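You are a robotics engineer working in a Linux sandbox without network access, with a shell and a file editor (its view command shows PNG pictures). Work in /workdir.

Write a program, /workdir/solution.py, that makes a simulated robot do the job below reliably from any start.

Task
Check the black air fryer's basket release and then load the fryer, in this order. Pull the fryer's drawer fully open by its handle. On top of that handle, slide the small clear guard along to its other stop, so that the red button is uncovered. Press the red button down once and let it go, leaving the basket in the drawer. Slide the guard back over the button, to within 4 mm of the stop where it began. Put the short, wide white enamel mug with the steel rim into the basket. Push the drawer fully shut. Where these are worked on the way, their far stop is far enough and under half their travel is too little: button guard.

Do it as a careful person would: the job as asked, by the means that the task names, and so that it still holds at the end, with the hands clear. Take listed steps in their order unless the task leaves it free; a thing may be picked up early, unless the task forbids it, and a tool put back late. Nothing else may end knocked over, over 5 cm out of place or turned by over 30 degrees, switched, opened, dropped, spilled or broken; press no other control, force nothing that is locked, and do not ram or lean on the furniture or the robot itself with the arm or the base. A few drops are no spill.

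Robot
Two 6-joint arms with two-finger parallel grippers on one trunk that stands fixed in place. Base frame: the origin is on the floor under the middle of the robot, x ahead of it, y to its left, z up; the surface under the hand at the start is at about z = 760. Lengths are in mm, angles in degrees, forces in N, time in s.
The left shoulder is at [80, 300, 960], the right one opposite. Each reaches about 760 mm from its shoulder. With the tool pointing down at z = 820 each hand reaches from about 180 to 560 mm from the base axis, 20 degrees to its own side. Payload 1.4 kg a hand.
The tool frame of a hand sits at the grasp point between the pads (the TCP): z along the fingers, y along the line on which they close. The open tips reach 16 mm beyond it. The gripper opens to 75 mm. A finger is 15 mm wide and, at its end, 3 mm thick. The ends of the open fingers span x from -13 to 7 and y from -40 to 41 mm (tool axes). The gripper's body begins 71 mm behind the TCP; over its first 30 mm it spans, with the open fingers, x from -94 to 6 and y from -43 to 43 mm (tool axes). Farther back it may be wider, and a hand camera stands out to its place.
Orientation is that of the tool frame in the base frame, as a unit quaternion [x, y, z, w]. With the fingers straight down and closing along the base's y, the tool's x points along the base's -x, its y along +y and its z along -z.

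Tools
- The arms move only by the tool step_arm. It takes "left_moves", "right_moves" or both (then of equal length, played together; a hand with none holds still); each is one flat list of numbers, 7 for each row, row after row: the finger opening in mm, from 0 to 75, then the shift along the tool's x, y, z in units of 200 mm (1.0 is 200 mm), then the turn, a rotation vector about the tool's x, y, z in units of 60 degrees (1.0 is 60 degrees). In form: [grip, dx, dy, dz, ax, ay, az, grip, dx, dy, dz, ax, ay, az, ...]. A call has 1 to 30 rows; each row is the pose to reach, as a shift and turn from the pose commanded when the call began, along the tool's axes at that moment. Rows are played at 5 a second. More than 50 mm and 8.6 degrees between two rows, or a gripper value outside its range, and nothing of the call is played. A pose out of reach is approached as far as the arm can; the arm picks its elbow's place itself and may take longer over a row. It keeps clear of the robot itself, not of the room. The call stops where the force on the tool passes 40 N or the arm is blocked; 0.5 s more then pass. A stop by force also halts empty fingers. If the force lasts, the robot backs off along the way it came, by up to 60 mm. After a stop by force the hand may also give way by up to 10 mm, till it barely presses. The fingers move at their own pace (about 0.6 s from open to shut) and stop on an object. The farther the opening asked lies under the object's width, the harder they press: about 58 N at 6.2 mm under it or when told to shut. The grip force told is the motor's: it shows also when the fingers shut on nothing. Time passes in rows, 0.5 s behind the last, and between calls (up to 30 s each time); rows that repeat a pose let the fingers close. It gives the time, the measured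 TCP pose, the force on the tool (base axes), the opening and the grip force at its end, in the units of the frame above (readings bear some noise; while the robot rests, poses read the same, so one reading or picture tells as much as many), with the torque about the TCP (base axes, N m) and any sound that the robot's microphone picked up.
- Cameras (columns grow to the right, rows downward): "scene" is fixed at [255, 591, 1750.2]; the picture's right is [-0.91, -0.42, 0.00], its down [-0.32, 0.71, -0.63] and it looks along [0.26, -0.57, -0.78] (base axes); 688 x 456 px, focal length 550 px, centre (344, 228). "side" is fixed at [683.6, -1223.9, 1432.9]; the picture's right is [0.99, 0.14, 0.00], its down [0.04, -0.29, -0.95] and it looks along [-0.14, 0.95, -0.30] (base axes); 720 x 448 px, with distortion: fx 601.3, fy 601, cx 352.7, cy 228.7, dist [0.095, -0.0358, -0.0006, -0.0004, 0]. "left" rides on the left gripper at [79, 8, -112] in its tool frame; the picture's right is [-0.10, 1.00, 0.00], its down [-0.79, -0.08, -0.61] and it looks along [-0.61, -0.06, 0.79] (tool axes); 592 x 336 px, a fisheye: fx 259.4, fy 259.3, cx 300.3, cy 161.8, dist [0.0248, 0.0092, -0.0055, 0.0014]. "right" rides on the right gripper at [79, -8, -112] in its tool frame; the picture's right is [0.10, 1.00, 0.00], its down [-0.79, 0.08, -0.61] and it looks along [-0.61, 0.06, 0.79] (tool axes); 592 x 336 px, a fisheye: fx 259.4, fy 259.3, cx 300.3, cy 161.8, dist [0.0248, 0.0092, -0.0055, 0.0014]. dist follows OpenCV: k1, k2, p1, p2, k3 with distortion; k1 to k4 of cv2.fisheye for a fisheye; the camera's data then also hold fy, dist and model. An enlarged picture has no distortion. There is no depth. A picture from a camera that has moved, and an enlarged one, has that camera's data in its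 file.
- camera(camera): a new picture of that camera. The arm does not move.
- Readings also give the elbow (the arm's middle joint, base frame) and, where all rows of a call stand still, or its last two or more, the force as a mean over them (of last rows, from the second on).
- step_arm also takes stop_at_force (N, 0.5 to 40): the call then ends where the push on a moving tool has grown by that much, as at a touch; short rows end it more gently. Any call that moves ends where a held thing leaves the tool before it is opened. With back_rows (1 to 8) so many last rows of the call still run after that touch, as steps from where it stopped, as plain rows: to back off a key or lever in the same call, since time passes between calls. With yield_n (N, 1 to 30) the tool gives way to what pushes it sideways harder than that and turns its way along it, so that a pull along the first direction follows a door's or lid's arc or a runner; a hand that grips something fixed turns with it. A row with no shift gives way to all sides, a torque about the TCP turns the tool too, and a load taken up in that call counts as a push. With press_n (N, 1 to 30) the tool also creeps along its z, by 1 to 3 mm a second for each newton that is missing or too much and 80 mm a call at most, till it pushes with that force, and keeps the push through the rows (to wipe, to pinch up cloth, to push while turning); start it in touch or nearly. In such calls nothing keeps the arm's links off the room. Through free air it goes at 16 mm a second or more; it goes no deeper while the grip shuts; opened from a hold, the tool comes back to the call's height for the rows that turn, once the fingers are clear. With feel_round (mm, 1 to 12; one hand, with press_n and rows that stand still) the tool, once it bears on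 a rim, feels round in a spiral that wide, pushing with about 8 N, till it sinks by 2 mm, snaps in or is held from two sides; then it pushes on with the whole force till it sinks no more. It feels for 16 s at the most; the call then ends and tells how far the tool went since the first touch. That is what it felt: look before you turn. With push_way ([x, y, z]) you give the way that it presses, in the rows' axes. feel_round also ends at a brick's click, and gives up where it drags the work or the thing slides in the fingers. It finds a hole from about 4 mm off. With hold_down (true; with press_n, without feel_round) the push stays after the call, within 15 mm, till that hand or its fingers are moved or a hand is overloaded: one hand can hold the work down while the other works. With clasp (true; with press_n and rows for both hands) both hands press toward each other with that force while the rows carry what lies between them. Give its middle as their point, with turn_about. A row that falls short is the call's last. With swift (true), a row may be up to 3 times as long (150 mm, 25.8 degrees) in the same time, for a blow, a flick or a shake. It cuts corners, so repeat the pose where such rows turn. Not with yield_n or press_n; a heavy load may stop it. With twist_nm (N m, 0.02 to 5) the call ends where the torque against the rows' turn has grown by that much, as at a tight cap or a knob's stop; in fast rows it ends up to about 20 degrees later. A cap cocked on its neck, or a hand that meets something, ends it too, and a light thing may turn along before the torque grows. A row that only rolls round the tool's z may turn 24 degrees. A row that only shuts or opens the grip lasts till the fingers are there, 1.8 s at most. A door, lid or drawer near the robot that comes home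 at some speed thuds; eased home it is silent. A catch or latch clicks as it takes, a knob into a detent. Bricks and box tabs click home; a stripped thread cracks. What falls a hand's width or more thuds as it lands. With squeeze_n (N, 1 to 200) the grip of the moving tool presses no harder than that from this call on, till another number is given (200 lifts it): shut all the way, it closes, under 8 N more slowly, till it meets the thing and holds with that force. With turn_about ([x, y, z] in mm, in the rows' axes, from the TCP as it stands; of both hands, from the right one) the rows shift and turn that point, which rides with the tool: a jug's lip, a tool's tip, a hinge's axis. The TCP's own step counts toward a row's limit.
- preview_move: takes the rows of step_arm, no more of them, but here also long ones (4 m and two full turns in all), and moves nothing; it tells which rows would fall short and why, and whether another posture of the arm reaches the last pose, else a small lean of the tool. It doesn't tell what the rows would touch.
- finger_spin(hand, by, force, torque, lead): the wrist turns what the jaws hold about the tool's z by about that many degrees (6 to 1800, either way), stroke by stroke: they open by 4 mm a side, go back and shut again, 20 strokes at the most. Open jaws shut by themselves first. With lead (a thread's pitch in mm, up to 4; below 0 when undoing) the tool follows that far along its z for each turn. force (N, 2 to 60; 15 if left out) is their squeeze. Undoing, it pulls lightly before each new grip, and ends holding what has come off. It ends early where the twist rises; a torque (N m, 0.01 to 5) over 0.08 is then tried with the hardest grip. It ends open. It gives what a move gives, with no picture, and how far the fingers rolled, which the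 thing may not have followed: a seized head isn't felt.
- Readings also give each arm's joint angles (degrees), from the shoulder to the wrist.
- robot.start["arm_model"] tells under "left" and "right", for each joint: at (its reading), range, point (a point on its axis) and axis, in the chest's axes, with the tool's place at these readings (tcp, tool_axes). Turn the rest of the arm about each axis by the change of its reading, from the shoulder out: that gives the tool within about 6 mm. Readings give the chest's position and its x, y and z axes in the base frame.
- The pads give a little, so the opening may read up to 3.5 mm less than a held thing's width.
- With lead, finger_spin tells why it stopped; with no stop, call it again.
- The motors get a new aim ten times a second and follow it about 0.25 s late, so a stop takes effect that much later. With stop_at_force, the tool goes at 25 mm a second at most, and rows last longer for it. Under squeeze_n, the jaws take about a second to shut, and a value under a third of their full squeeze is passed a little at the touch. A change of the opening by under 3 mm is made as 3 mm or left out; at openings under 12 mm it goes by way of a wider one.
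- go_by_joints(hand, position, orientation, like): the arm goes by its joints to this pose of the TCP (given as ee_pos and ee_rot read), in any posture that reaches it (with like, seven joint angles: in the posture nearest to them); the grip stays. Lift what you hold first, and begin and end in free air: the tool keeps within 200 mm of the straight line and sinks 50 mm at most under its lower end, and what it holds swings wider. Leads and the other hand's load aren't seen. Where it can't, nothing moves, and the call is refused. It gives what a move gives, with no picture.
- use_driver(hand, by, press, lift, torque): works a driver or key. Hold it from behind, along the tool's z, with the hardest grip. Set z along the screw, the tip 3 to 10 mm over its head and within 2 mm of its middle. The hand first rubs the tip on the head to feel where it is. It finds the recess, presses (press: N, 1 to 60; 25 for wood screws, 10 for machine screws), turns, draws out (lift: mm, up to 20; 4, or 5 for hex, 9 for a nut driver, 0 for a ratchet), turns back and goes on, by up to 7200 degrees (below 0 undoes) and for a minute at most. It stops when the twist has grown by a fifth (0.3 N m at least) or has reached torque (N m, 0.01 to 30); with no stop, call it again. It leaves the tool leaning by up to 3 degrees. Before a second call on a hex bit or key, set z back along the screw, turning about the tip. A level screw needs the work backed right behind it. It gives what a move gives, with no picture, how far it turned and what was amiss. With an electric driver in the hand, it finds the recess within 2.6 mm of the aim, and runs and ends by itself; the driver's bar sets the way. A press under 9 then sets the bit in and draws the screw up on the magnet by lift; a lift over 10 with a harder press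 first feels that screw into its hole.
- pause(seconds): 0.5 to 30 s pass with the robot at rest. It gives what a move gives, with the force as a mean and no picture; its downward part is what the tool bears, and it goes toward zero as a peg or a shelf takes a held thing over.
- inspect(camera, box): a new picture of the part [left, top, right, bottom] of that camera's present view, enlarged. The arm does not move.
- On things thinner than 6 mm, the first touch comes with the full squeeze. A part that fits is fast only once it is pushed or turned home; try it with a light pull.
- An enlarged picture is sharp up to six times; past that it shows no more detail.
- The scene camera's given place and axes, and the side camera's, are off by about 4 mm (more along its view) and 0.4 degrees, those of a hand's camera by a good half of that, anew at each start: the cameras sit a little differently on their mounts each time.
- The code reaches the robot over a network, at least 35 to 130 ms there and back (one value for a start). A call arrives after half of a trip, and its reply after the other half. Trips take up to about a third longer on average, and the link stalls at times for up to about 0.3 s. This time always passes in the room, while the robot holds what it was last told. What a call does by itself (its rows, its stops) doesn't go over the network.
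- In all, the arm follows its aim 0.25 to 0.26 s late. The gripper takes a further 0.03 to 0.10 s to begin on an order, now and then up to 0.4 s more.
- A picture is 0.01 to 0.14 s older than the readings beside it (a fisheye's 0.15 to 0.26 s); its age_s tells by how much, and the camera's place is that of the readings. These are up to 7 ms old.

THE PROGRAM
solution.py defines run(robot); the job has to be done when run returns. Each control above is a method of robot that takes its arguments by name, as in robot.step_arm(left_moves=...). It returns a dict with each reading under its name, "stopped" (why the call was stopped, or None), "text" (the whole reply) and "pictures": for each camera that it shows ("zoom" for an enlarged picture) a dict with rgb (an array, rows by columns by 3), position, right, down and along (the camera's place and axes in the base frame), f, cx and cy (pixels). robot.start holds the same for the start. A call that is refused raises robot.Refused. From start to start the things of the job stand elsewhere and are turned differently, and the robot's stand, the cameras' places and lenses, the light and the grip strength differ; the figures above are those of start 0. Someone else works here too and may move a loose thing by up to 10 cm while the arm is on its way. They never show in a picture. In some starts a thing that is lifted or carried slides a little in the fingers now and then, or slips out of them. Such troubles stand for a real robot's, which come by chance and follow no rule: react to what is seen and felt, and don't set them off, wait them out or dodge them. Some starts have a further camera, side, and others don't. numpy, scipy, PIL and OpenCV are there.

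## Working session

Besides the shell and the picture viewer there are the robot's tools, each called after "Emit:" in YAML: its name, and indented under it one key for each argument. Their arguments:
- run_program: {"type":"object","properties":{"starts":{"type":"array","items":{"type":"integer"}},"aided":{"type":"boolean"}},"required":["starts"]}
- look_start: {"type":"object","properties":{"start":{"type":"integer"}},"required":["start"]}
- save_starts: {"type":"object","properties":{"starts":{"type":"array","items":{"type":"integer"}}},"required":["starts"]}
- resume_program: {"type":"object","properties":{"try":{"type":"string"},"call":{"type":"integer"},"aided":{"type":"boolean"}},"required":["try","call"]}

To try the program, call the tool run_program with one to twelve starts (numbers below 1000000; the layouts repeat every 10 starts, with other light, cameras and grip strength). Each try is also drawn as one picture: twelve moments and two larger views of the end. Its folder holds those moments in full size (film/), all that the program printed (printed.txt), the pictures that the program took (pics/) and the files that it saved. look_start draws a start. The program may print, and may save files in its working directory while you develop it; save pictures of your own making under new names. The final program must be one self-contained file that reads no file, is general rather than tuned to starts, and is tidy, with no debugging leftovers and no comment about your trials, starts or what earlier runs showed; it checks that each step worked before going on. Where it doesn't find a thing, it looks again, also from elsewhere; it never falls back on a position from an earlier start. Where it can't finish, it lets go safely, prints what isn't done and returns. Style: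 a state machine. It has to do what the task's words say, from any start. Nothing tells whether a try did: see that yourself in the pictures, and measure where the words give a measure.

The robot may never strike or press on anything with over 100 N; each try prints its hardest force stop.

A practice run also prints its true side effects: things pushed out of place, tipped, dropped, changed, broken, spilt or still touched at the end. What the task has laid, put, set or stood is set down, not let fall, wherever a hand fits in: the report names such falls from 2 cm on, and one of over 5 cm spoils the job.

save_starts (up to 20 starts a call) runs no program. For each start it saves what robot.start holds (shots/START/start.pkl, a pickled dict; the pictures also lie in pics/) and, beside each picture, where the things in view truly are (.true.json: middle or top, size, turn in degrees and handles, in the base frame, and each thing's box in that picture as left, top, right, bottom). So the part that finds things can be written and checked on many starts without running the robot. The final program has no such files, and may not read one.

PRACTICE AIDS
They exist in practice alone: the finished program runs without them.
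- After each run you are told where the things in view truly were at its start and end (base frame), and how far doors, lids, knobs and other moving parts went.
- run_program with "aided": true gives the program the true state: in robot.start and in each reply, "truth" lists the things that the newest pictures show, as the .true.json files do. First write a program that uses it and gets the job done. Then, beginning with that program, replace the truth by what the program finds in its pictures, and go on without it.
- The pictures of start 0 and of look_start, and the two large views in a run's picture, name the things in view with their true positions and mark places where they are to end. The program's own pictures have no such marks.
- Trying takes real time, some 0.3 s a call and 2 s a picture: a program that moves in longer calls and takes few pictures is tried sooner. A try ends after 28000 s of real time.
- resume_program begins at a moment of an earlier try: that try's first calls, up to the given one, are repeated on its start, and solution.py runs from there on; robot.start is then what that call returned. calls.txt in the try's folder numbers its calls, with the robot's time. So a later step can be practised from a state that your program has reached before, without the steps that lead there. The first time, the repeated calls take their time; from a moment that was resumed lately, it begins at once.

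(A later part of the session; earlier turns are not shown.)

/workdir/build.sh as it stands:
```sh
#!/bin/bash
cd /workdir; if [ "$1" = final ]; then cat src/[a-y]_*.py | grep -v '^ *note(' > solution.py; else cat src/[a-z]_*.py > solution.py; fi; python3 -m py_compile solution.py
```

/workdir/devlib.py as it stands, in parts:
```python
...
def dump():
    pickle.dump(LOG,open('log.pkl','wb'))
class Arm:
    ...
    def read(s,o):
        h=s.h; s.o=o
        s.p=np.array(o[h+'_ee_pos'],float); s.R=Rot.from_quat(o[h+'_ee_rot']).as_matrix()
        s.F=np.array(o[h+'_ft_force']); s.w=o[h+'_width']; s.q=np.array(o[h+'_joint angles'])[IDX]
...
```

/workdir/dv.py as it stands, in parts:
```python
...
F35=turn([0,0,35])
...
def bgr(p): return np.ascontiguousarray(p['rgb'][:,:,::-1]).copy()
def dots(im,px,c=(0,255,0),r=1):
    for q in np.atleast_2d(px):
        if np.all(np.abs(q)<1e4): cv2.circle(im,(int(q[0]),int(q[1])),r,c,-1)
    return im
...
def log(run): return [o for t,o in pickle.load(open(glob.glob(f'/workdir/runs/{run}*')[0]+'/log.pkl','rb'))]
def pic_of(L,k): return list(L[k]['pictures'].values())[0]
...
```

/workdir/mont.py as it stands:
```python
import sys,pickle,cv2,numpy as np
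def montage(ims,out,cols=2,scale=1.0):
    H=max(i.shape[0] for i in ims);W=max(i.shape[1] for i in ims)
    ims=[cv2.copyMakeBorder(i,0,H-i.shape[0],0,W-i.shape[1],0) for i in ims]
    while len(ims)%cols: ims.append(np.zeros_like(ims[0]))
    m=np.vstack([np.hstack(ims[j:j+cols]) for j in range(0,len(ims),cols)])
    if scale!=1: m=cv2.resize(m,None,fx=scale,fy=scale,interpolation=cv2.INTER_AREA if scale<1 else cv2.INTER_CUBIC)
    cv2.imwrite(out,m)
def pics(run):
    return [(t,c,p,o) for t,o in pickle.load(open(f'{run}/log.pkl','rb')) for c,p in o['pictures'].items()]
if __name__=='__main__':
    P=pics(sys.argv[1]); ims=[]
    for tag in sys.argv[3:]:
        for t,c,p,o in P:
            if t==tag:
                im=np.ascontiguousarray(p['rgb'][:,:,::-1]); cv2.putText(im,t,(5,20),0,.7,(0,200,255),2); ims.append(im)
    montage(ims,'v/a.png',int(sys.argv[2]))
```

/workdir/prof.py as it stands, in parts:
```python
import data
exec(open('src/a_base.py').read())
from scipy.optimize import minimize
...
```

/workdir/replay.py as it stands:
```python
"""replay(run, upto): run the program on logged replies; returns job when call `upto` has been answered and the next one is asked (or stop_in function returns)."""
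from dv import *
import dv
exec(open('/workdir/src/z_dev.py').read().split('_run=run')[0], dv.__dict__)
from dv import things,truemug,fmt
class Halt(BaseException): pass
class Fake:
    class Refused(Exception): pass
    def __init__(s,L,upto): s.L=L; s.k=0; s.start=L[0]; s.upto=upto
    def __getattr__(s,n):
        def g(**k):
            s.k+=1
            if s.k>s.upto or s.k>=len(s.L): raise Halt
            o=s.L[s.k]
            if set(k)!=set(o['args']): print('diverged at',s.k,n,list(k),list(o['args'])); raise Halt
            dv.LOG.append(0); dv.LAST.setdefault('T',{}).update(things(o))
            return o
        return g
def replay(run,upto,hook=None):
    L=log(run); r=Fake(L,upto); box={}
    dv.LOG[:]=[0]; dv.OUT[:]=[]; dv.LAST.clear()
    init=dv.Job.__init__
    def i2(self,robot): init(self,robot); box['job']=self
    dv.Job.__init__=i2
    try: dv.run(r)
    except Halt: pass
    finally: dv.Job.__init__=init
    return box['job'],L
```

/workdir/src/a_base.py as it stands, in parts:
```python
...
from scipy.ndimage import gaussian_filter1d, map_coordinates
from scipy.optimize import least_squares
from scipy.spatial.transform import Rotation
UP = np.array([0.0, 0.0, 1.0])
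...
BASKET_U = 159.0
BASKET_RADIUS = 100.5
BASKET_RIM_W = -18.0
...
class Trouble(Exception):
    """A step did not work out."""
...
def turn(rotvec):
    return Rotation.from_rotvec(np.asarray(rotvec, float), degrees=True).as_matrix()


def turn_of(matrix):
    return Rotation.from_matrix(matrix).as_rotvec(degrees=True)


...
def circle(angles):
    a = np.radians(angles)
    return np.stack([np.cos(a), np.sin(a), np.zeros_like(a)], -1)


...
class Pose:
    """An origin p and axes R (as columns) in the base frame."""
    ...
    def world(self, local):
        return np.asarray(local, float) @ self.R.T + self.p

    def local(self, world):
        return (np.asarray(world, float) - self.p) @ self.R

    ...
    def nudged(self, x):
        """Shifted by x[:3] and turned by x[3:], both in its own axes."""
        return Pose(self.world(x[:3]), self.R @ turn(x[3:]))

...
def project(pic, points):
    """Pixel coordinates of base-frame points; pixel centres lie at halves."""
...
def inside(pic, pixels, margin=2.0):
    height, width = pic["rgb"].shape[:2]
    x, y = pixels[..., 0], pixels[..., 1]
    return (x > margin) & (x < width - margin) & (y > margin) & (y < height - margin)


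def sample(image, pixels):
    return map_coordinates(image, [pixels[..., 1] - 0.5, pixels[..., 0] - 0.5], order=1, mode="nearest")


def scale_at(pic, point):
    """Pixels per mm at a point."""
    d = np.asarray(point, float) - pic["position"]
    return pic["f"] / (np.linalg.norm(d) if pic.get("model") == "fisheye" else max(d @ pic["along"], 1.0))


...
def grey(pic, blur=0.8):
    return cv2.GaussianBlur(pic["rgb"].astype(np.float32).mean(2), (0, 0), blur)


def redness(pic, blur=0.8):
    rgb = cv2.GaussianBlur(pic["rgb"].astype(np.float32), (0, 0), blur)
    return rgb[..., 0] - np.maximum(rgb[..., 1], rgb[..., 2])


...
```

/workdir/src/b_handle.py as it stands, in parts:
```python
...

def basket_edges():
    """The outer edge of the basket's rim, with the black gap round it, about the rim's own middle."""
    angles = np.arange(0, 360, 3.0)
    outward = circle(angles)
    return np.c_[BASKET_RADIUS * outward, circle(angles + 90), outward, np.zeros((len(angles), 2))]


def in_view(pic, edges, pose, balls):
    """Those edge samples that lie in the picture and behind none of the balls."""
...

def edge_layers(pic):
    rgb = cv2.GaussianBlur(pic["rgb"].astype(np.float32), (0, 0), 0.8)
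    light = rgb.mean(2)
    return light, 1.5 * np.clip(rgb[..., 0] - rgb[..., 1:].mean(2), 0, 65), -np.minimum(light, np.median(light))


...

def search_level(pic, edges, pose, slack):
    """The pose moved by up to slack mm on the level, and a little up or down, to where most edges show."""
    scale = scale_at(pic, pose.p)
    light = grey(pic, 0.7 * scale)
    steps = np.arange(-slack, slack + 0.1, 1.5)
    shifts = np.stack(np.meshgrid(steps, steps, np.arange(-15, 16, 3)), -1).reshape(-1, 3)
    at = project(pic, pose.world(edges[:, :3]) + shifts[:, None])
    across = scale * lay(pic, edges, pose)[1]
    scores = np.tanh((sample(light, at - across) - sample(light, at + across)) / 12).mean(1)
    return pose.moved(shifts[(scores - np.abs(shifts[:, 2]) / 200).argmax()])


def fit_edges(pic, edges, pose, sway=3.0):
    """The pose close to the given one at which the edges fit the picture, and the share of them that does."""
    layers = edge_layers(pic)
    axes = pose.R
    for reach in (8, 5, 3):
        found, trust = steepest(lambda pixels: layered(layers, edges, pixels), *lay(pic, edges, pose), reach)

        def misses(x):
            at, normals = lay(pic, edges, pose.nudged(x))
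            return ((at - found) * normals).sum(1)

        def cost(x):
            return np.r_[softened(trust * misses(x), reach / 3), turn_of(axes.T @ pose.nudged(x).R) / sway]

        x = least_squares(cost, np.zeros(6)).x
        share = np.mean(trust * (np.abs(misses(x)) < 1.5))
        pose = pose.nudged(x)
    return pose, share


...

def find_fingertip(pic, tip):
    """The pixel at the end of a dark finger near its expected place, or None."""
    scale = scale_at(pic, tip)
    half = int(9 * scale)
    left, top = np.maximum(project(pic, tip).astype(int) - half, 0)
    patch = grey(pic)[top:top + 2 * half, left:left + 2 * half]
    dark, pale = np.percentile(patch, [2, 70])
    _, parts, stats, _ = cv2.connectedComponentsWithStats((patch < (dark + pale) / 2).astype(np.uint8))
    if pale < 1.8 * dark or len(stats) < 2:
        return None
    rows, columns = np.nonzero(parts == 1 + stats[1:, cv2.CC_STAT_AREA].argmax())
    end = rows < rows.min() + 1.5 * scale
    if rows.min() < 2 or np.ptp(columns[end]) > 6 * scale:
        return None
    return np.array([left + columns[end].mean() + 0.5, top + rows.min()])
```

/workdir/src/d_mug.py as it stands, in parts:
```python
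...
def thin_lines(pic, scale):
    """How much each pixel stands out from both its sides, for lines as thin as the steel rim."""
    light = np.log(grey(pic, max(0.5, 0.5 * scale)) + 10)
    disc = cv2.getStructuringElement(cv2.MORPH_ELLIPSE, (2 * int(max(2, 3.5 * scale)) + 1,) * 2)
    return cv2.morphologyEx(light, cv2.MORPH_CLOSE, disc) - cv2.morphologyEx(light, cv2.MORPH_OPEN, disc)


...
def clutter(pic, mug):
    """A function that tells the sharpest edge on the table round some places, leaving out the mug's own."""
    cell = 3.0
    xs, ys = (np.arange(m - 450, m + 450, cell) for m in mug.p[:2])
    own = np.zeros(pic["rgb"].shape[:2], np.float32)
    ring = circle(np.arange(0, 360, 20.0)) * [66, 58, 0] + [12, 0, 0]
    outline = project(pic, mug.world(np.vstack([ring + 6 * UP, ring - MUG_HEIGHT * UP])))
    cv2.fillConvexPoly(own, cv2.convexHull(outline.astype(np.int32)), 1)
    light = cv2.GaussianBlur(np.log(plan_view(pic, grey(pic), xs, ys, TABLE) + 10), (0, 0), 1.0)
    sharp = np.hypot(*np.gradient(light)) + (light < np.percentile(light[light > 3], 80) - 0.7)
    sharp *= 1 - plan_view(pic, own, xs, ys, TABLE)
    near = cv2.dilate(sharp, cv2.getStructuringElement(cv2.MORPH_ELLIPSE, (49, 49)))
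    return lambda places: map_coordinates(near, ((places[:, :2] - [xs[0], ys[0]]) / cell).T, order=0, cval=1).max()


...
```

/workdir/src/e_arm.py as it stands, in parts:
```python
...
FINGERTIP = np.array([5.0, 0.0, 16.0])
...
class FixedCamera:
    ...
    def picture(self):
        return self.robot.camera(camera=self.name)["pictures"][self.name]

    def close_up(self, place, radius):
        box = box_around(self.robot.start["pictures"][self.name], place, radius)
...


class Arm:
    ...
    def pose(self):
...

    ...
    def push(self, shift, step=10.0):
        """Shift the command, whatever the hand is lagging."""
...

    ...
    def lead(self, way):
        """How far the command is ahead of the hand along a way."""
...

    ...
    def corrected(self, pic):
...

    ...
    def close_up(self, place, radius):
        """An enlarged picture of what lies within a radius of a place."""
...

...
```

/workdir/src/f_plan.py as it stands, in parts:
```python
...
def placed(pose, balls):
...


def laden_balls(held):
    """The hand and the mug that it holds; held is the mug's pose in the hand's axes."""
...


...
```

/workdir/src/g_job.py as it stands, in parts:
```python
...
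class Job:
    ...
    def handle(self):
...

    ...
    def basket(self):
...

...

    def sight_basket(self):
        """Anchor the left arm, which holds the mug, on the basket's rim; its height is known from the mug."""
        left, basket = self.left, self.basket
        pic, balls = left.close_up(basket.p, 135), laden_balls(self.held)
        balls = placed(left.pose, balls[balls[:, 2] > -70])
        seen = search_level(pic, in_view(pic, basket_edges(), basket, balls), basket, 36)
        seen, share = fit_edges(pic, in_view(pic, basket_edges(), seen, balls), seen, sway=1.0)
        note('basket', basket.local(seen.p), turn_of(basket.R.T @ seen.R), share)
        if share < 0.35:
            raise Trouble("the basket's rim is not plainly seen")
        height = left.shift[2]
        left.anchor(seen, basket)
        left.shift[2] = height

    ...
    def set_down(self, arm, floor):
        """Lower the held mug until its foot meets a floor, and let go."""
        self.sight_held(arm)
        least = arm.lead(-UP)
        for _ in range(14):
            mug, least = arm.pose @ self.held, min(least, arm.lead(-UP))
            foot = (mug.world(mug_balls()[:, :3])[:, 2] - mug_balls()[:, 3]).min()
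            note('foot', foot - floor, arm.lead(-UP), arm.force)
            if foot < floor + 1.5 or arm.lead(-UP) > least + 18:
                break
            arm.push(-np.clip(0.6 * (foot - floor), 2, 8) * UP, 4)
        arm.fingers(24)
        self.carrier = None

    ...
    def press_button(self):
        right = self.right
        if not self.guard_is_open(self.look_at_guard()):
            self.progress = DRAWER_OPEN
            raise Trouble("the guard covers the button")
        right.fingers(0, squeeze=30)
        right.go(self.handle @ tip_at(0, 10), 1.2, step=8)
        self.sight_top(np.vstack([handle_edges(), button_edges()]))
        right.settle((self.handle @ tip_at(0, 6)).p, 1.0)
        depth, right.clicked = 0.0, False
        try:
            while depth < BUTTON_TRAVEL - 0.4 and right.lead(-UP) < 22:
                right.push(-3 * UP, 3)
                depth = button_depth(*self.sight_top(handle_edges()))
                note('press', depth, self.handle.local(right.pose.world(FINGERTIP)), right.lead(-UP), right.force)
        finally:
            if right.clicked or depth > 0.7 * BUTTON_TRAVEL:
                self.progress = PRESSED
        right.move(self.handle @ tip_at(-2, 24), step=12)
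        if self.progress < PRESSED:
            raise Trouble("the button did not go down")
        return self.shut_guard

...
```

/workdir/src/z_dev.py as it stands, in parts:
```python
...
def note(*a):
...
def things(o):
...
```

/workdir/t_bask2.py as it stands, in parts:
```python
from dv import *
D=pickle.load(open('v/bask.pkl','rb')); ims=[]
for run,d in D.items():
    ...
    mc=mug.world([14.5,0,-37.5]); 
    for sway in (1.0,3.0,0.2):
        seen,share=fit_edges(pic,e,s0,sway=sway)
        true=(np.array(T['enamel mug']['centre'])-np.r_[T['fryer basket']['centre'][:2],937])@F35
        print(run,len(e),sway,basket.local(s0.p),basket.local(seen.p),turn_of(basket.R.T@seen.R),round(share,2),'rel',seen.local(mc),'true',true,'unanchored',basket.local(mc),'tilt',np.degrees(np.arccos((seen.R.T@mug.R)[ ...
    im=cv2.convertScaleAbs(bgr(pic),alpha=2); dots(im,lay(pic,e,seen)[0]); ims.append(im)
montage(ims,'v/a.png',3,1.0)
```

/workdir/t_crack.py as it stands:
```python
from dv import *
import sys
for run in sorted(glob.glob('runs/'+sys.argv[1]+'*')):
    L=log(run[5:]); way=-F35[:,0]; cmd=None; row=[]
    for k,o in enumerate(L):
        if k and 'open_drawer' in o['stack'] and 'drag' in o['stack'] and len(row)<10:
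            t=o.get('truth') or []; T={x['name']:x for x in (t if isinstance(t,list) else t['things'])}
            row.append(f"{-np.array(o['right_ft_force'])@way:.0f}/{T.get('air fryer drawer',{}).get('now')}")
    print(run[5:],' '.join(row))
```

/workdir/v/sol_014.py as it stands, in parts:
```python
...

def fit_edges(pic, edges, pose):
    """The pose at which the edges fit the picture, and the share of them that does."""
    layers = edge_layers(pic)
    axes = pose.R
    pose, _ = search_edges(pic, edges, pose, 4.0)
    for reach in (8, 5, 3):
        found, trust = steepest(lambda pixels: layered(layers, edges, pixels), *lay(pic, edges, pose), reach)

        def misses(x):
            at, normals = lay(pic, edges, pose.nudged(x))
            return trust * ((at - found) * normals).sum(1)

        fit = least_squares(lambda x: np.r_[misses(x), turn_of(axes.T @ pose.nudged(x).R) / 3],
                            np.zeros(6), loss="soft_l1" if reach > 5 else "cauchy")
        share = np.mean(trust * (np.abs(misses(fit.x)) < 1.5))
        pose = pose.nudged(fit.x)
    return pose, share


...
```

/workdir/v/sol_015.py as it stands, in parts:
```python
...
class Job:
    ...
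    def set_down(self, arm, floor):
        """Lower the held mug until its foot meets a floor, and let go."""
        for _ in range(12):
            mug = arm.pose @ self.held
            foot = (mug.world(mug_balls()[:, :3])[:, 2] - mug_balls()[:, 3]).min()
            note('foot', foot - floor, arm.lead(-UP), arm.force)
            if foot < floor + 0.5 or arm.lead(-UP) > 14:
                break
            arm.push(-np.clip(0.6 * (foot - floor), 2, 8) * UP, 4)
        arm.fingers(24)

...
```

```bash
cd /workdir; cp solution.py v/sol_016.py
cat > brief.py <<'E'
import sys,glob,re
pat=sys.argv[2] if len(sys.argv)>2 else 'TROUBLE|STOP|Trace|Error|height|basket \[|way |pale|foot|prop|pinch|pushed|pulled'
for run in sorted(glob.glob('/workdir/runs/'+sys.argv[1]+'*')):
    print('#',run.split('/')[-1]); L=open(run+'/out.txt').read().split('\n')
    for i,l in enumerate(L):
        if ' foot ' in l and ' foot ' in L[i+1]: continue
        if re.search(pat,l.split('||')[0]): print(re.sub(r'\s+',' ',l.replace('.0,',',').replace('.0]',']'))[:170])
E
python3 brief.py 016 'TROUBLE|STOP|Trace|Error|height|basket \[|way |pale|foot|== check'; python3 t_crack.py 016; grep ' press ' runs/016_start105/out.txt | cut -c1-150
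```

```text
# 016_start100
213 height -2.01
220 way 17.59 [567.4 57.2 875.2] -42.58 [134.4 14.6 -70.6]
223 basket [ 1.9 6.9 -3.3] [-0.6 -1. 0. ] 0.48
223 way 20.08 [566.1 58.3 874.9] -37.89 [135. 12. -70.5]
241 foot -0.53 -14.22 [ 7.2 -2.6 -0.3] || 234.4 0.0 -0.0 [437, -66, 950] [[549, 36, 855], 5]
243 == check_basket || 234.2 0.0 -0.0 [437, -66, 950] [[550, 36, 847], 0]
245 pale 2492.00
# 016_start102
216 height -2.44
230 way 21.78 [578.6 155.7 879.1] -55.61 [143. 16. -70.5]
233 basket [19.5 16.7 -3.8] [ 0.7 -1.7 0. ] 0.59
233 way 21.29 [564.3 156.3 878.1] -31.60 [135. 8. -70.5]
255 foot -2.78 -14.15 [ 7.1 -2.4 0. ] || 235.0 0.0 -0.0 [437, 34, 950] [[551, 134, 855], 4]
257 == check_basket || 232.7 0.0 -0.0 [439, 35, 950] [[548, 137, 847], 0]
259 pale 1836.00
# 016_start105
 31 height -2.46
 39 foot 0.67 1.89 [-1.1 0.7 0.1] || 0.0 0.0 -0.0 [579, 69, 950] [[281, -180, 801], 0]
238 height -1.81
243 way 14.79 [488.2 25.8 875.9] -60.11 [171. 4. -70.5]
246 basket [-1.4 -4.8 -3.7] [-1.6 0.5 0. ] 0.73
246 way 11.91 [486.3 29.5 873.1] -74.10 [171. 4. -70.5]
266 foot -0.75 0.28 [ 0.5 -0.8 -0.1] || 234.5 0.0 -0.0 [387, -66, 950] [[517, 45, 854], 1]
268 == check_basket || 234.5 0.0 -0.0 [387, -66, 950] [[517, 44, 847], 0]
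270 pale 3168.00
# 016_start107
 33 height -3.67
 45 foot 0.15 3.03 [ 0.4 -1. 1.1] || 0.0 0.0 -0.0 [629, 119, 950] [[347, -159, 800], 1]
251 height 0.25
256 way 20.09 [546.4 75.5 874.3] -51.28 [175. 20. -70.5]
259 basket [ 1.3 9.9 -8.1] [-1.4 0.7 -0. ] 0.61
259 way 20.86 [546.7 75.1 875.1] -51.79 [175. 20. -70.5]
281 foot 0.36 -5.54 [ 1.6 -0.1 0.5] || 230.7 0.0 -0.0 [440, -14, 950] [[583, 98, 852], 2]
283 == check_basket || 230.7 0.0 -0.0 [440, -14, 950] [[578, 98, 847], 0]
285 pale 2796.00
016_start100 4/0.0 9/0.0 12/0.4 14/0.8 14/3.1 10/6.4 11/11.6 8/15.4 8/18.6 11/48.4
016_start102 16/0.0 -2/0.2 12/0.4 19/0.8 16/3.1 13/6.1 10/11.4 11/15.7 11/45.1 11/75.1
016_start105 4/0.0 8/0.0 12/0.6 15/1.0 16/4.1 8/9.9 7/12.3 9/16.7 9/46.0 8/77.1
016_start107 6/-0.0 14/0.0 13/0.2 13/0.6 16/0.9 15/3.2 15/8.4 8/13.2 11/17.2 9/47.2
158 press -0.25 [0.2 0.  3.8] 1.52 [2.  1.2 1.1]
160 press -0.25 [-0.4 -0.3  0.9] 1.62 [1.3 0.9 2.3]
162 press 1.50 [-0.2  0.4 -0.6] 3.22 [2.3 1.5 3.3]
164 press 2.75 [-0.3  0.  -2.1] 4.52 [3.1 1.6 5. ]
166 press 4.75 [ 0.  -0.2 -4.3] 5.72 [3.2 2.2 6.1]/workdir/brief.py:2: SyntaxWarning: invalid escape sequence '\['
  pat=sys.argv[2] if len(sys.argv)>2 else 'TROUBLE|STOP|Trace|Error|height|basket \[|way |pale|foot|prop|pinch|pushed|pulled'
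```

```bash
cd /workdir && sed -i "s/else 'TROUBLE/else r'TROUBLE/" brief.py && cat > trace.py <<'E'
from dv import *
run,hand,a,b=sys.argv[1],sys.argv[2],int(sys.argv[3]),int(sys.argv[4]); L=log(run); T={}
for k,o in enumerate(L):
    t=o.get('truth') or []; T.update({x['name']:x for x in (t if isinstance(t,list) else t['things'])})
    if a<=k<=b and hand+'_ee_pos' in o:
        m=T['enamel mug']
        print(k,'/'.join(o['stack'][2:5])[:30],o[hand+'_ee_pos'],o[hand+'_ft_force'],o[hand+'_width'],'dr',T['air fryer drawer']['now'],T['basket release button']['centre'][2],m['centre'],m['tilt'],m['yaw'],np.round(o[hand+'_joint angles']).astype(int)[[0,1,3,4,5,6]] if len(sys.argv)>5 else '')
E
python3 trace.py 016_start102 left 231 258 j | sed 's/\.0\([],]\)/\1/g'; grep -o '^.\{45\}.*|| [0-9.]* ' runs/016_start107/out.txt | sed 's/\(.\{30\}\).*||/\1 /' | awk '{if($NF!=p)print; p=$NF}'
```

```text
233 move/go/load_mug [559.6, 186.7, 1065.6] [-9.1, 1.1, -7] 3.8 dr 235.0 950.0 [554, 135, 1031] 15 -59.0 [  9  35  45  63  73 -19]
234 push/settle/go [560.8, 183.9, 1068.2] [-12.7, 2.4, -9] 3.8 dr 235.0 950.0 [555, 133, 1034] 15 -59.0 [  9  36  43  64  73 -19]
235 move/go/load_mug [561.6, 183.7, 1043.5] [-3.9, 0.7, -2.2] 3.8 dr 235.0 950.0 [555, 133, 1008] 11 -59.0 [ 10  38  44  64  75 -19]
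236 push/settle/go [561.8, 183.6, 1042.1] [-7.2, 1.4, -5.4] 3.8 dr 235.0 950.0 [555, 133, 1007] 11 -59.0 [ 10  38  43  65  75 -19]
237 push/settle/go [563.7, 181.8, 1046] [-4.1, 1, -4.4] 3.8 dr 235.0 950.0 [557, 131, 1010] 11 -59.0 [ 10  39  40  66  75 -19]
238 move/go/load_mug [564.2, 183.8, 1018.8] [5.2, -0.3, 2.6] 3.8 dr 235.0 950.0 [555, 135, 982] 7 -59.0 [ 10  42  40  67  77 -19]
239 push/settle/go [564.1, 180.9, 1019.6] [-8.4, 1.4, -5.6] 3.8 dr 235.0 950.0 [555, 132, 983] 7 -59.0 [ 11  43  40  68  77 -19]
240 move/go/load_mug [566.1, 181.8, 993] [-10.4, 1.8, -5.2] 3.8 dr 235.0 950.0 [555, 135, 956] 4 -59.0 [ 11  47  37  70  78 -20]
241 push/settle/go [566.7, 181, 995.7] [-10.8, 3.4, -5.2] 3.8 dr 235.0 950.0 [555, 134, 958] 4 -59.0 [ 11  48  35  71  78 -20]
242 move/go/load_mug [566.1, 181.1, 958] [1.6, 0.8, -0.2] 3.8 dr 235.0 950.0 [554, 135, 920] 4 -59.0 [ 11  45  48  62  78 -20]
243 push/settle/go [567.3, 181.4, 974.7] [-5, 1.5, -2.6] 3.8 dr 235.0 950.0 [556, 134, 937] 4 -59.0 [ 11  45  45  64  78 -20]
244 push/settle/go [567, 179.5, 974.1] [-3.2, 0.7, -2.5] 3.8 dr 235.0 950.0 [556, 133, 937] 4 -59.0 [ 11  45  45  64  78 -20]
245 push/settle/go [566.5, 179.6, 970.8] [3.2, -0.6, 0.6] 3.8 dr 235.0 950.0 [555, 133, 933] 4 -59.0 [ 11  45  45  64  78 -20]
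246 move/go/load_mug [567.3, 180.8, 945.3] [0.6, 0.5, -1.5] 3.8 dr 235.0 950.0 [554, 135, 907] 3 -59.0 [ 12  48  45  64  80 -20]
247 push/settle/go [567.7, 178.6, 944.1] [-8.6, 1.5, -3.9] 3.8 dr 235.0 950.0 [554, 133, 906] 3 -59.0 [ 12  49  44  64  80 -20]
248 push/settle/go [569.3, 178.2, 945.5] [-12.9, 2.6, -5.9] 3.8 dr 235.0 950.0 [556, 133, 908] 3 -59.0 [ 12  49  43  65  80 -20]
249 move/go/load_mug [566.4, 179.6, 905.4] [9.5, -2.1, 0.3] 3.8 dr 235.0 950.0 [552, 134, 867] 5 -59.0 [ 12  50  51  58  80 -20]
251 push/set_down/load_mug [566.7, 180, 903.1] [13, -2.7, 1.3] 3.8 dr 235.0 950.0 [552, 134, 864] 4 -59.0 [ 12  49  53  56  80 -20]
252 push/set_down/load_mug [565.8, 180, 899.4] [6.3, -1.5, -1.1] 3.8 dr 235.0 950.0 [551, 134, 861] 4 -59.0 [ 12  49  54  56  80 -20]
253 push/set_down/load_mug [566.3, 179.7, 898.3] [11.2, -2.3, 0.7] 3.8 dr 235.0 950.0 [552, 134, 860] 4 -59.0 [ 12  49  55  55  80 -20]
254 push/set_down/load_mug [565.2, 180.6, 893.8] [7.1, -2.4, 0] 3.8 dr 235.0 950.0 [551, 134, 855] 4 -59.0 [ 12  48  56  54  80 -20]
255 set_down/load_mug/run [564.7, 177.2, 894.5] [1.3, 0.2, -1.8] 23.7 dr 232.7 950.0 [548, 137, 847] 0 -57.0 [ 12  48  56  54  80 -20]
256 move/load_mug/run [561.4, 181.9, 1060.5] [-2.7, -0.1, -3.8] 23.7 dr 232.7 950.0 [548, 137, 847] 0 -57.0 [ 10  35  45  62  74 -18]
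257 move/come_over/check_basket [518.5, 170.8, 1048.5] [6.7, -1.4, 3.5] 23.7 dr 232.7 950.0 [548, 137, 847] 0 -57.0 [14 29 56 63 85 -2]
 94 pulled True [-236.4   -3.9  235.0 
145 prop 17.40 [-43.2   5.3 -7  231.5 
159 sight [ 0.1 -0.2  0.2] [0.  231.4 
185 sight [ 0.2 -0.2 -0.2] [-0  230.9 
256 held [ 3.4  1.1 -0.9] [ 1.  230.7 
```

```bash
cd /workdir && cat > t_bask.py <<'E'
from replay import *
import os
out=pickle.load(open('v/bask.pkl','rb'))
for run in sorted(glob.glob('runs/'+sys.argv[1]+'*')):
    run=run[5:]; L=log(run)
    for k in [k for k,o in enumerate(L) if k and o.get('pictures') and 'sight_basket' in o['stack']][:1]:
        job,L=replay(run,k-1); left=job.left
        pic=left.corrected(pic_of(L,k)); T=dict(dv.LAST['T']); T.update(things(L[k]))
        out[run]=dict(pic=pic,pose=(left.pose.p,left.pose.R),held=(job.held.p,job.held.R),basket=(job.basket.p,job.basket.R),T=T)
pickle.dump(out,open('v/bask.pkl','wb'))
E
python3 t_bask.py 016; sed -i 's/for sway in (1.0,3.0,0.2)/for sway in (1.0,)/; s/montage(ims,.*/montage(ims[-4:],"v\/a.png",4,0.8)/' t_bask2.py; python3 t_bask2.py
```

```text
015_start6 61 1.0 [-1.58  2.96 -6.  ] [-1.46  3.43 -5.  ] [-0.09 -1.77 -0.01] 0.68 rel [17.68 49.32 88.72] true [18.44 54.23 88.  ] unanchored [13.47 52.89 84.14] tilt 5.9 7
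015_start1 54 1.0 [ 0.56  3.31 -9.  ] [ 0.72  2.8  -9.07] [-1.56  1.68  0.01] 0.62 rel [18.75 52.68 89.39] true [15.41 55.13 91.  ] unanchored [22.07 57.89 78.26] tilt 17.6 18
015_start4 59 1.0 [ 2.21  5.78 -9.  ] [ 2.43  5.05 -8.76] [ 1.49 -1.25 -0.  ] 0.82 rel [-13.92  62.14  88.15] true [-12.77  60.22  87.  ] unanchored [-13.43  64.88  80.66] tilt 15.3 14
016_start100 67 1.0 [ 2.97  7.05 -3.  ] [ 1.9   6.88 -3.33] [-0.62 -1.02  0.01] 0.48 rel [-28.27  48.76  89.55] true [-26.13  58.58  94.  ] unanchored [-27.96  56.6   85.17] tilt 20.5 23
016_start102 54 1.0 [22.27 19.3  -3.  ] [19.5  16.72 -3.79] [ 0.68 -1.74  0.  ] 0.59 rel [-36.34  45.4   92.72] true [-20.8   60.95 100.  ] unanchored [-19.64  61.02  88.32] tilt 22.4 23
016_start105 65 1.0 [-1.35 -4.55 -6.  ] [-1.37 -4.85 -3.72] [-1.62  0.46  0.  ] 0.73 rel [15.67 85.69 87.49] true [12.14 81.84 86.  ] unanchored [15.   83.28 81.19] tilt 7.2 9
016_start107 60 1.0 [  1.73   7.89 -12.  ] [ 1.31  9.93 -8.13] [-1.39  0.69 -0.  ] 0.61 rel [ 2.64 50.21 93.94] true [ 9.51 51.94 94.  ] unanchored [ 5.09 62.4  84.53] tilt 16.2 17
```

View /workdir/v/a.png

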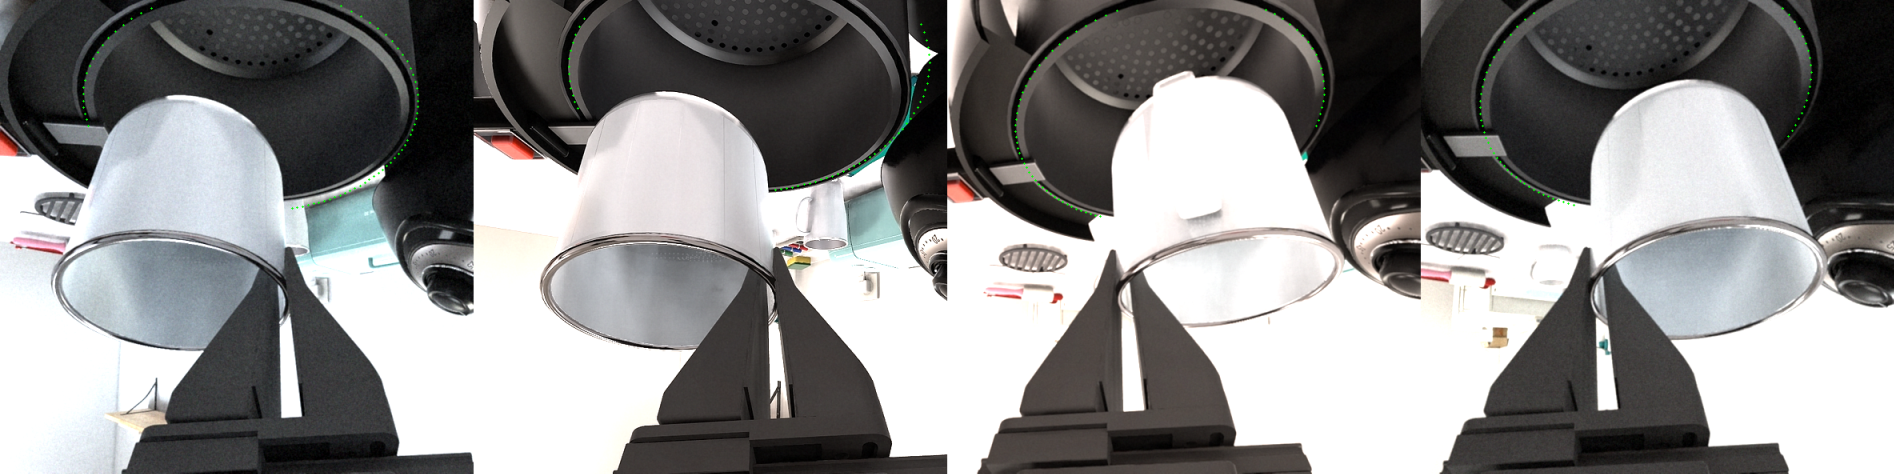

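```bash
cd /workdir && cat > t_x.py <<'E'
from dv import *
D=pickle.load(open('v/bask.pkl','rb')); ims=[]
for run in ('015_start6','015_start4','016_start105','015_start1'):
    d=D[run]; pic=d['pic']; pose=Pose(*d['pose']); held=Pose(*d['held']); basket=Pose(*d['basket'])
    B=laden_balls(held); balls=placed(pose,B[B[:,2]>-70])
    s0=search_level(pic,in_view(pic,basket_edges(),basket,balls),basket,36); seen,_=fit_edges(pic,in_view(pic,basket_edges(),s0,balls),s0,sway=1)
    a=np.arange(0,360,0.25); r=np.arange(85,120,0.2)
    P=seen.world(r[:,None,None]*circle(a)[None]); uv=project(pic,P).astype(np.float32)-.5
    im=cv2.remap(bgr(pic),uv[...,0],uv[...,1],cv2.INTER_CUBIC); im=(255*(im/255.)**.55).astype(np.uint8)
    for q in (90,95,100,105,110,115): cv2.putText(im,str(q),(600,int((q-85)*5)+3),0,.35,(0,255,255),1); im[int((q-85)*5),::12]=(0,255,0)
    ims.append(im)
cv2.imwrite('v/a.png',np.vstack(ims))
E
python3 t_x.py
```

```text
(no output)
```

View /workdir/v/a.png

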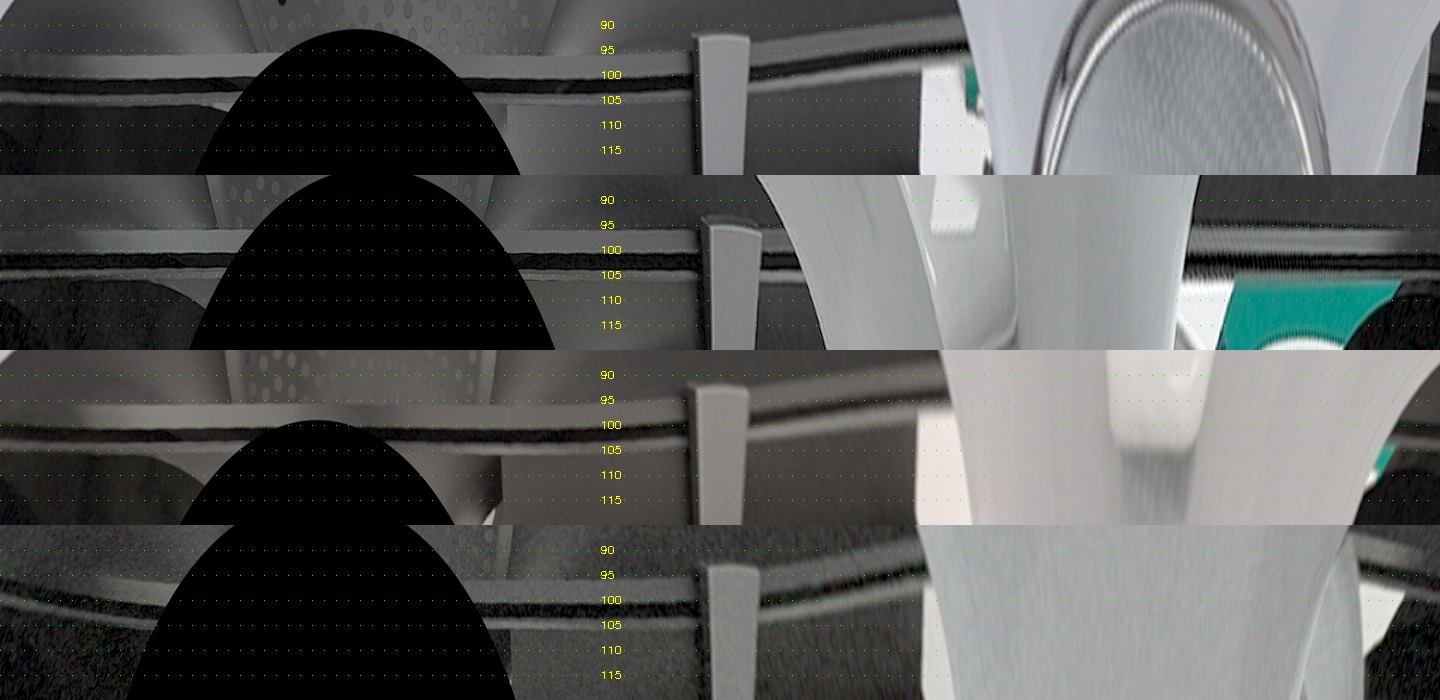

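```bash
cd /workdir && cat > t_fb.py <<'E'
from dv import *
from scipy.optimize import minimize
def disc(radius):
    return cv2.getStructuringElement(cv2.MORPH_ELLIPSE, (2 * int(radius) + 1,) * 2)
def fit_basket(pic, basket, balls):
    scale = scale_at(pic, basket.p)
    gap = np.tanh(cv2.morphologyEx(np.log(grey(pic, 1.2) + 10), cv2.MORPH_BLACKHAT, disc(3.5 * scale)) / 0.3)
    for x, y, z, radius in balls:
        cv2.circle(gap, project(pic, [x, y, z]).astype(int), int((radius + 4) * scale_at(pic, [x, y, z])), 0, -1)
    ring = 102.3 * circle(np.arange(0, 360, 3.0))
    def score(image, places):
        at = project(pic, places)
        return (sample(image, at) * inside(pic, at)).mean(-1)
    steps = np.arange(-30, 31, 2.0)
    shifts = np.stack(np.meshgrid(steps, steps, np.arange(-18, 19, 3.0)), -1).reshape(-1, 3)
    smooth = cv2.GaussianBlur(gap, (0, 0), 1.5 * scale)
    x = np.r_[shifts[score(smooth, basket.world(ring + shifts[:, None])).argmax()], 0, 0]; x0=x.copy()
    for blur in (1.5, 0.5):
        smooth = cv2.GaussianBlur(gap, (0, 0), blur * scale)
        fit = minimize(lambda x: x[3:] @ x[3:] / 1000 - score(smooth, basket.nudged(np.r_[x, 0]).world(ring)), x, method="Nelder-Mead", options={"initial_simplex": x + np.vstack([np.zeros(5), 2 * np.eye(5)]), "xatol": 0.05})
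        x = fit.x
    return basket.nudged(np.r_[x, 0]), -fit.fun, gap, x0
D=pickle.load(open('v/bask.pkl','rb')); ims=[]
for run,d in D.items():
    pic=d['pic']; pose=Pose(*d['pose']); held=Pose(*d['held']); basket=Pose(*d['basket']); T=d['T']
    B=laden_balls(held); balls=placed(pose,B[B[:,2]>-70]); mug=pose@held; mc=mug.world([14.5,0,-37.5])
    t=time.time(); seen,share,gap,x0=fit_basket(pic,basket,balls); t=time.time()-t
    true=(np.array(T['enamel mug']['centre'])-np.r_[T['fryer basket']['centre'][:2],937])@F35
    print(run,f'{t:.1f}s',x0[:3],basket.local(seen.p),turn_of(basket.R.T@seen.R)[:2],round(share,2),'err',seen.local(mc)-true,'unanch',basket.local(mc)-true,'tilt',np.degrees(np.arccos((seen.R.T@mug.R)[2,2])).round(1),T['enamel mug']['tilt'])
    im=cv2.cvtColor((255*gap).astype(np.uint8),cv2.COLOR_GRAY2BGR); dots(im,project(pic,seen.world(102.3*circle(np.arange(0,360,4.)))),(0,0,255)); ims.append(im[:330])
montage(ims[-8:],'v/a.png',4,0.8)
E
python3 t_fb.py
```

```text
015_start6 0.2s [ 0.  4. -9.] [-0.49  3.36 -7.96] [ 2.28 -1.7 ] 0.48 err [-1.78 -1.08  1.6 ] unanch [-4.97 -1.34 -3.86] tilt 8.2 7
015_start1 0.1s [ -4.  -4. -15.] [ -4.04  -4.32 -15.51] [0.01 0.08] 0.34 err [10.57  7.1   2.79] unanch [  6.66   2.75 -12.74] tilt 19.4 18
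015_start4 0.1s [ 2.  4. -9.] [ 1.97  5.02 -8.85] [ 1.55 -1.57] 0.48 err [-0.19  2.05  1.25] unanch [-0.66  4.67 -6.34] tilt 15.3 14
016_start100 0.1s [ 0.  0. -9.] [  0.65   0.93 -11.78] [ 2.7  -1.88] 0.55 err [0.67 1.6  1.11] unanch [-1.83 -1.98 -8.83] tilt 23.7 23
016_start102 0.1s [ 4. 14.  6.] [ 4.54 16.65  5.59] [ 3.25 -1.15] 0.36 err [ -1.74 -11.94 -19.46] unanch [  1.16   0.07 -11.68] tilt 24.9 23
016_start105 0.1s [-2. -6. -6.] [-1.2  -5.34 -6.68] [0.63 0.3 ] 0.53 err [3.6  7.73 0.98] unanch [ 2.86  1.44 -4.81] tilt 9.4 9
016_start107 0.1s [  2.   8. -12.] [  1.11   9.52 -11.2 ] [0.36 0.25] 0.46 err [-5.95  1.55  1.41] unanch [-4.42 10.46 -9.47] tilt 17.9 17
```

View /workdir/v/a.png

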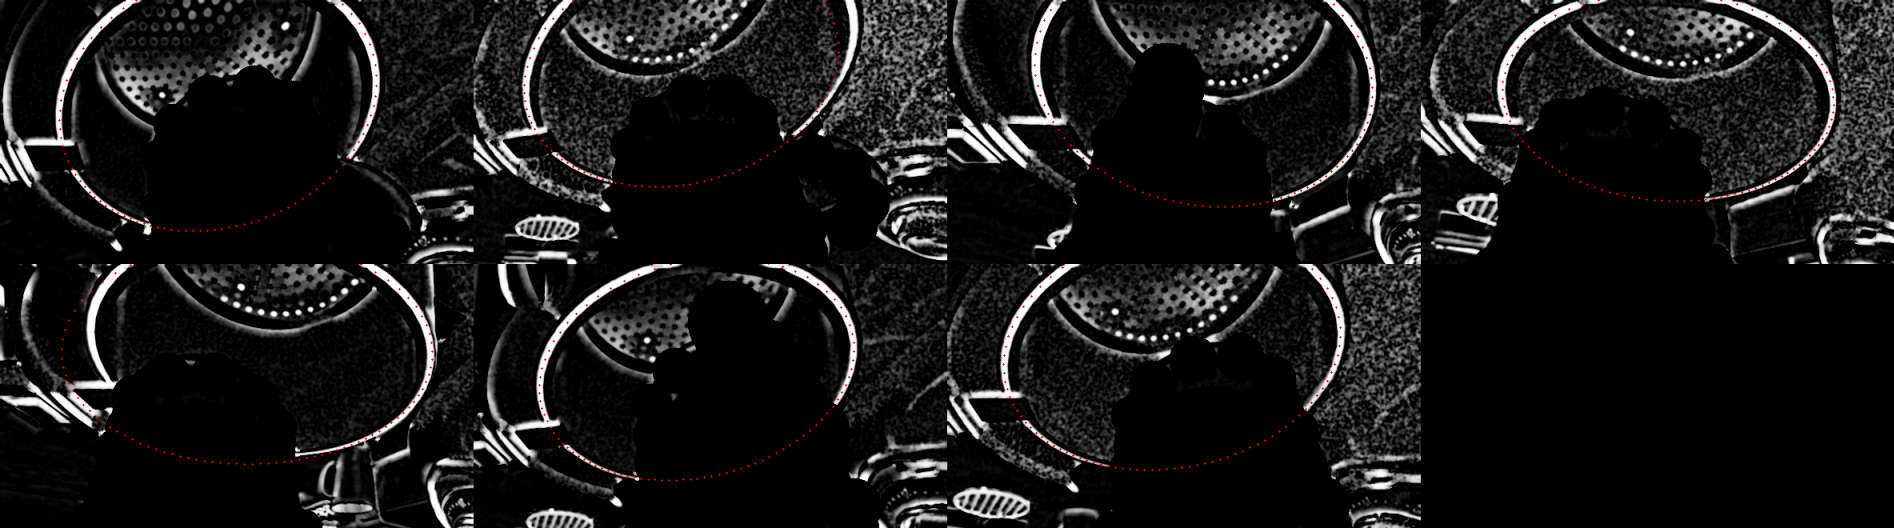

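```bash
cd /workdir && python3 - <<'E'
s=open('src/b_handle.py').read()
def cut(s,a,b): i,j=s.index(a),s.index(b); return s[:i]+s[j:]
s=cut(s,'def basket_edges():','def edge_layers(')
s=cut(s,'def search_level(','def fit_edges(')
s=s.replace('def fit_edges(pic, edges, pose, sway=3.0):','def fit_edges(pic, edges, pose):').replace('.R) / sway]','.R) / 3]')
s=s.replace('def find_fingertip(','''def fit_basket(pic, basket, balls):
    """The pose of the basket's rim, from the black gap round it that some balls partly hide, and the share seen."""
    scale = scale_at(pic, basket.p)
    gap = np.tanh(cv2.morphologyEx(np.log(grey(pic, 1.2) + 10), cv2.MORPH_BLACKHAT, disc(3.5 * scale)) / 0.3)
    for *place, radius in balls:
        cv2.circle(gap, project(pic, place).astype(int), int((radius + 4) * scale_at(pic, place)), 0, -1)
    coarse, fine = (cv2.GaussianBlur(gap, (0, 0), blur * scale) for blur in (1.5, 0.6))
    ring = BASKET_RADIUS * circle(np.arange(0, 360, 4.0))
    steps = np.arange(-30, 31, 2.5)
    shifts = np.stack(np.meshgrid(steps, steps, np.arange(-21, 13, 3.0)), -1).reshape(-1, 3)

    def share(image, places):
        at = project(pic, places)
        return (sample(image, at) * inside(pic, at)).mean(-1)

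    def cost(x):
        return x[3:] @ x[3:] / 1000 - share(fine, basket.nudged(np.r_[x, 0]).world(ring))

    fits = []
    for lean in product((-3.0, 0.0, 3.0), repeat=2):
        places = basket.world(ring @ turn([*lean, 0]).T + shifts[:, None])
        x = np.r_[shifts[share(coarse, places).argmax()], lean]
        simplex = np.vstack([x, x + 2 * np.eye(5)])
        fits.append(minimize(cost, x, method="Nelder-Mead", options={"initial_simplex": simplex, "xatol": 0.05}))
    best = min(fits, key=lambda fit: fit.fun)
    return basket.nudged(np.r_[best.x, 0]), -best.fun


def find_fingertip(''')
open('src/b_handle.py','w').write(s)
s=open('src/a_base.py').read()
s=s.replace('import least_squares','import least_squares, minimize').replace('BASKET_RADIUS = 100.5','BASKET_RADIUS = 102.3')
s=s.replace('def redness(','''def disc(radius):
    return cv2.getStructuringElement(cv2.MORPH_ELLIPSE, (2 * int(radius) + 1,) * 2)


def redness(''')
open('src/a_base.py','w').write(s)
s=open('src/d_mug.py').read()
s=s.replace('''    disc = cv2.getStructuringElement(cv2.MORPH_ELLIPSE, (2 * int(max(2, 3.5 * scale)) + 1,) * 2)
    return cv2.morphologyEx(light, cv2.MORPH_CLOSE, disc) - cv2.morphologyEx(light, cv2.MORPH_OPEN, disc)''','''    brush = disc(max(2, 3.5 * scale))
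    return cv2.morphologyEx(light, cv2.MORPH_CLOSE, brush) - cv2.morphologyEx(light, cv2.MORPH_OPEN, brush)''')
s=s.replace('cv2.getStructuringElement(cv2.MORPH_ELLIPSE, (49, 49))','disc(72 / cell)')
open('src/d_mug.py','w').write(s)
s=open('src/g_job.py').read()
i,j=s.index("        pic, balls = left.close_up(basket.p, 135)"),s.index("        note('basket'")
s=s[:i]+'''        balls = laden_balls(self.held)
        seen, share = fit_basket(left.close_up(basket.p, 135), basket, placed(left.pose, balls[balls[:, 2] > -70]))
'''+s[j:]
s=s.replace("        if share < 0.35:\n            raise Trouble(\"the basket","        if share < 0.28:\n            raise Trouble(\"the basket")
s=s.replace("foot < floor + 1.5 or","foot < floor + 0.5 or")
open('src/g_job.py','w').write(s)
s=open('t_fb.py').read()
s='from dv import *\n'+s[s.index("D=pickle"):]
s=s.replace("seen,share,gap,x0=","seen,share=").replace("x0[:3],","").replace("im=cv2.cvtColor((255*gap).astype(np.uint8),cv2.COLOR_GRAY2BGR)","im=cv2.convertScaleAbs(bgr(pic),alpha=2)")
open('t_fb.py','w').write(s)
E
python3 t_fb.py
```

```text
015_start6 0.5s [-0.93  3.68 -8.43] [ 1.77 -2.13] 0.48 err [-0.64 -2.19  2.41] unanch [-4.97 -1.34 -3.86] tilt 7.8 7
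015_start1 0.5s [  0.49   2.19 -13.67] [0.46 3.03] 0.42 err [1.29 1.31 1.49] unanch [  6.66   2.75 -12.74] tilt 19.5 18
015_start4 0.5s [ 1.85  5.33 -8.97] [ 1.37 -1.72] 0.47 err [0.17 1.46 1.6 ] unanch [-0.66  4.67 -6.34] tilt 15.1 14
016_start100 0.4s [ -0.31   1.84 -10.41] [ 3.19 -1.83] 0.55 err [ 1.49  1.44 -0.79] unanch [-1.83 -1.98 -8.83] tilt 24.2 23
016_start102 0.5s [  9.45   2.9  -11.2 ] [ 0.88 -5.85] 0.49 err [ 1.98 -1.29  1.07] unanch [  1.16   0.07 -11.68] tilt 23.5 23
016_start105 0.5s [-1.55 -5.65 -6.95] [-0.21 -0.34] 0.52 err [4.94 6.76 2.37] unanch [ 2.86  1.44 -4.81] tilt 8.8 9
016_start107 0.5s [  1.24   9.42 -11.29] [0.42 0.34] 0.46 err [-6.23  1.74  1.44] unanch [-4.42 10.46 -9.47] tilt 18.0 17
```

```bash
cd /workdir && python3 - <<'E'
s=open('src/g_job.py').read()
s=s.replace('''                note('press', depth, self.handle.local(right.pose.world(FINGERTIP)), right.lead(-UP), right.force)
''','''                note('press', depth, self.handle.local(right.pose.world(FINGERTIP)), right.lead(-UP), right.force)
            right.push(-2.5 * UP, 3)
''')
open('src/g_job.py','w').write(s)
E
./build.sh
```

```text
(no output)
```

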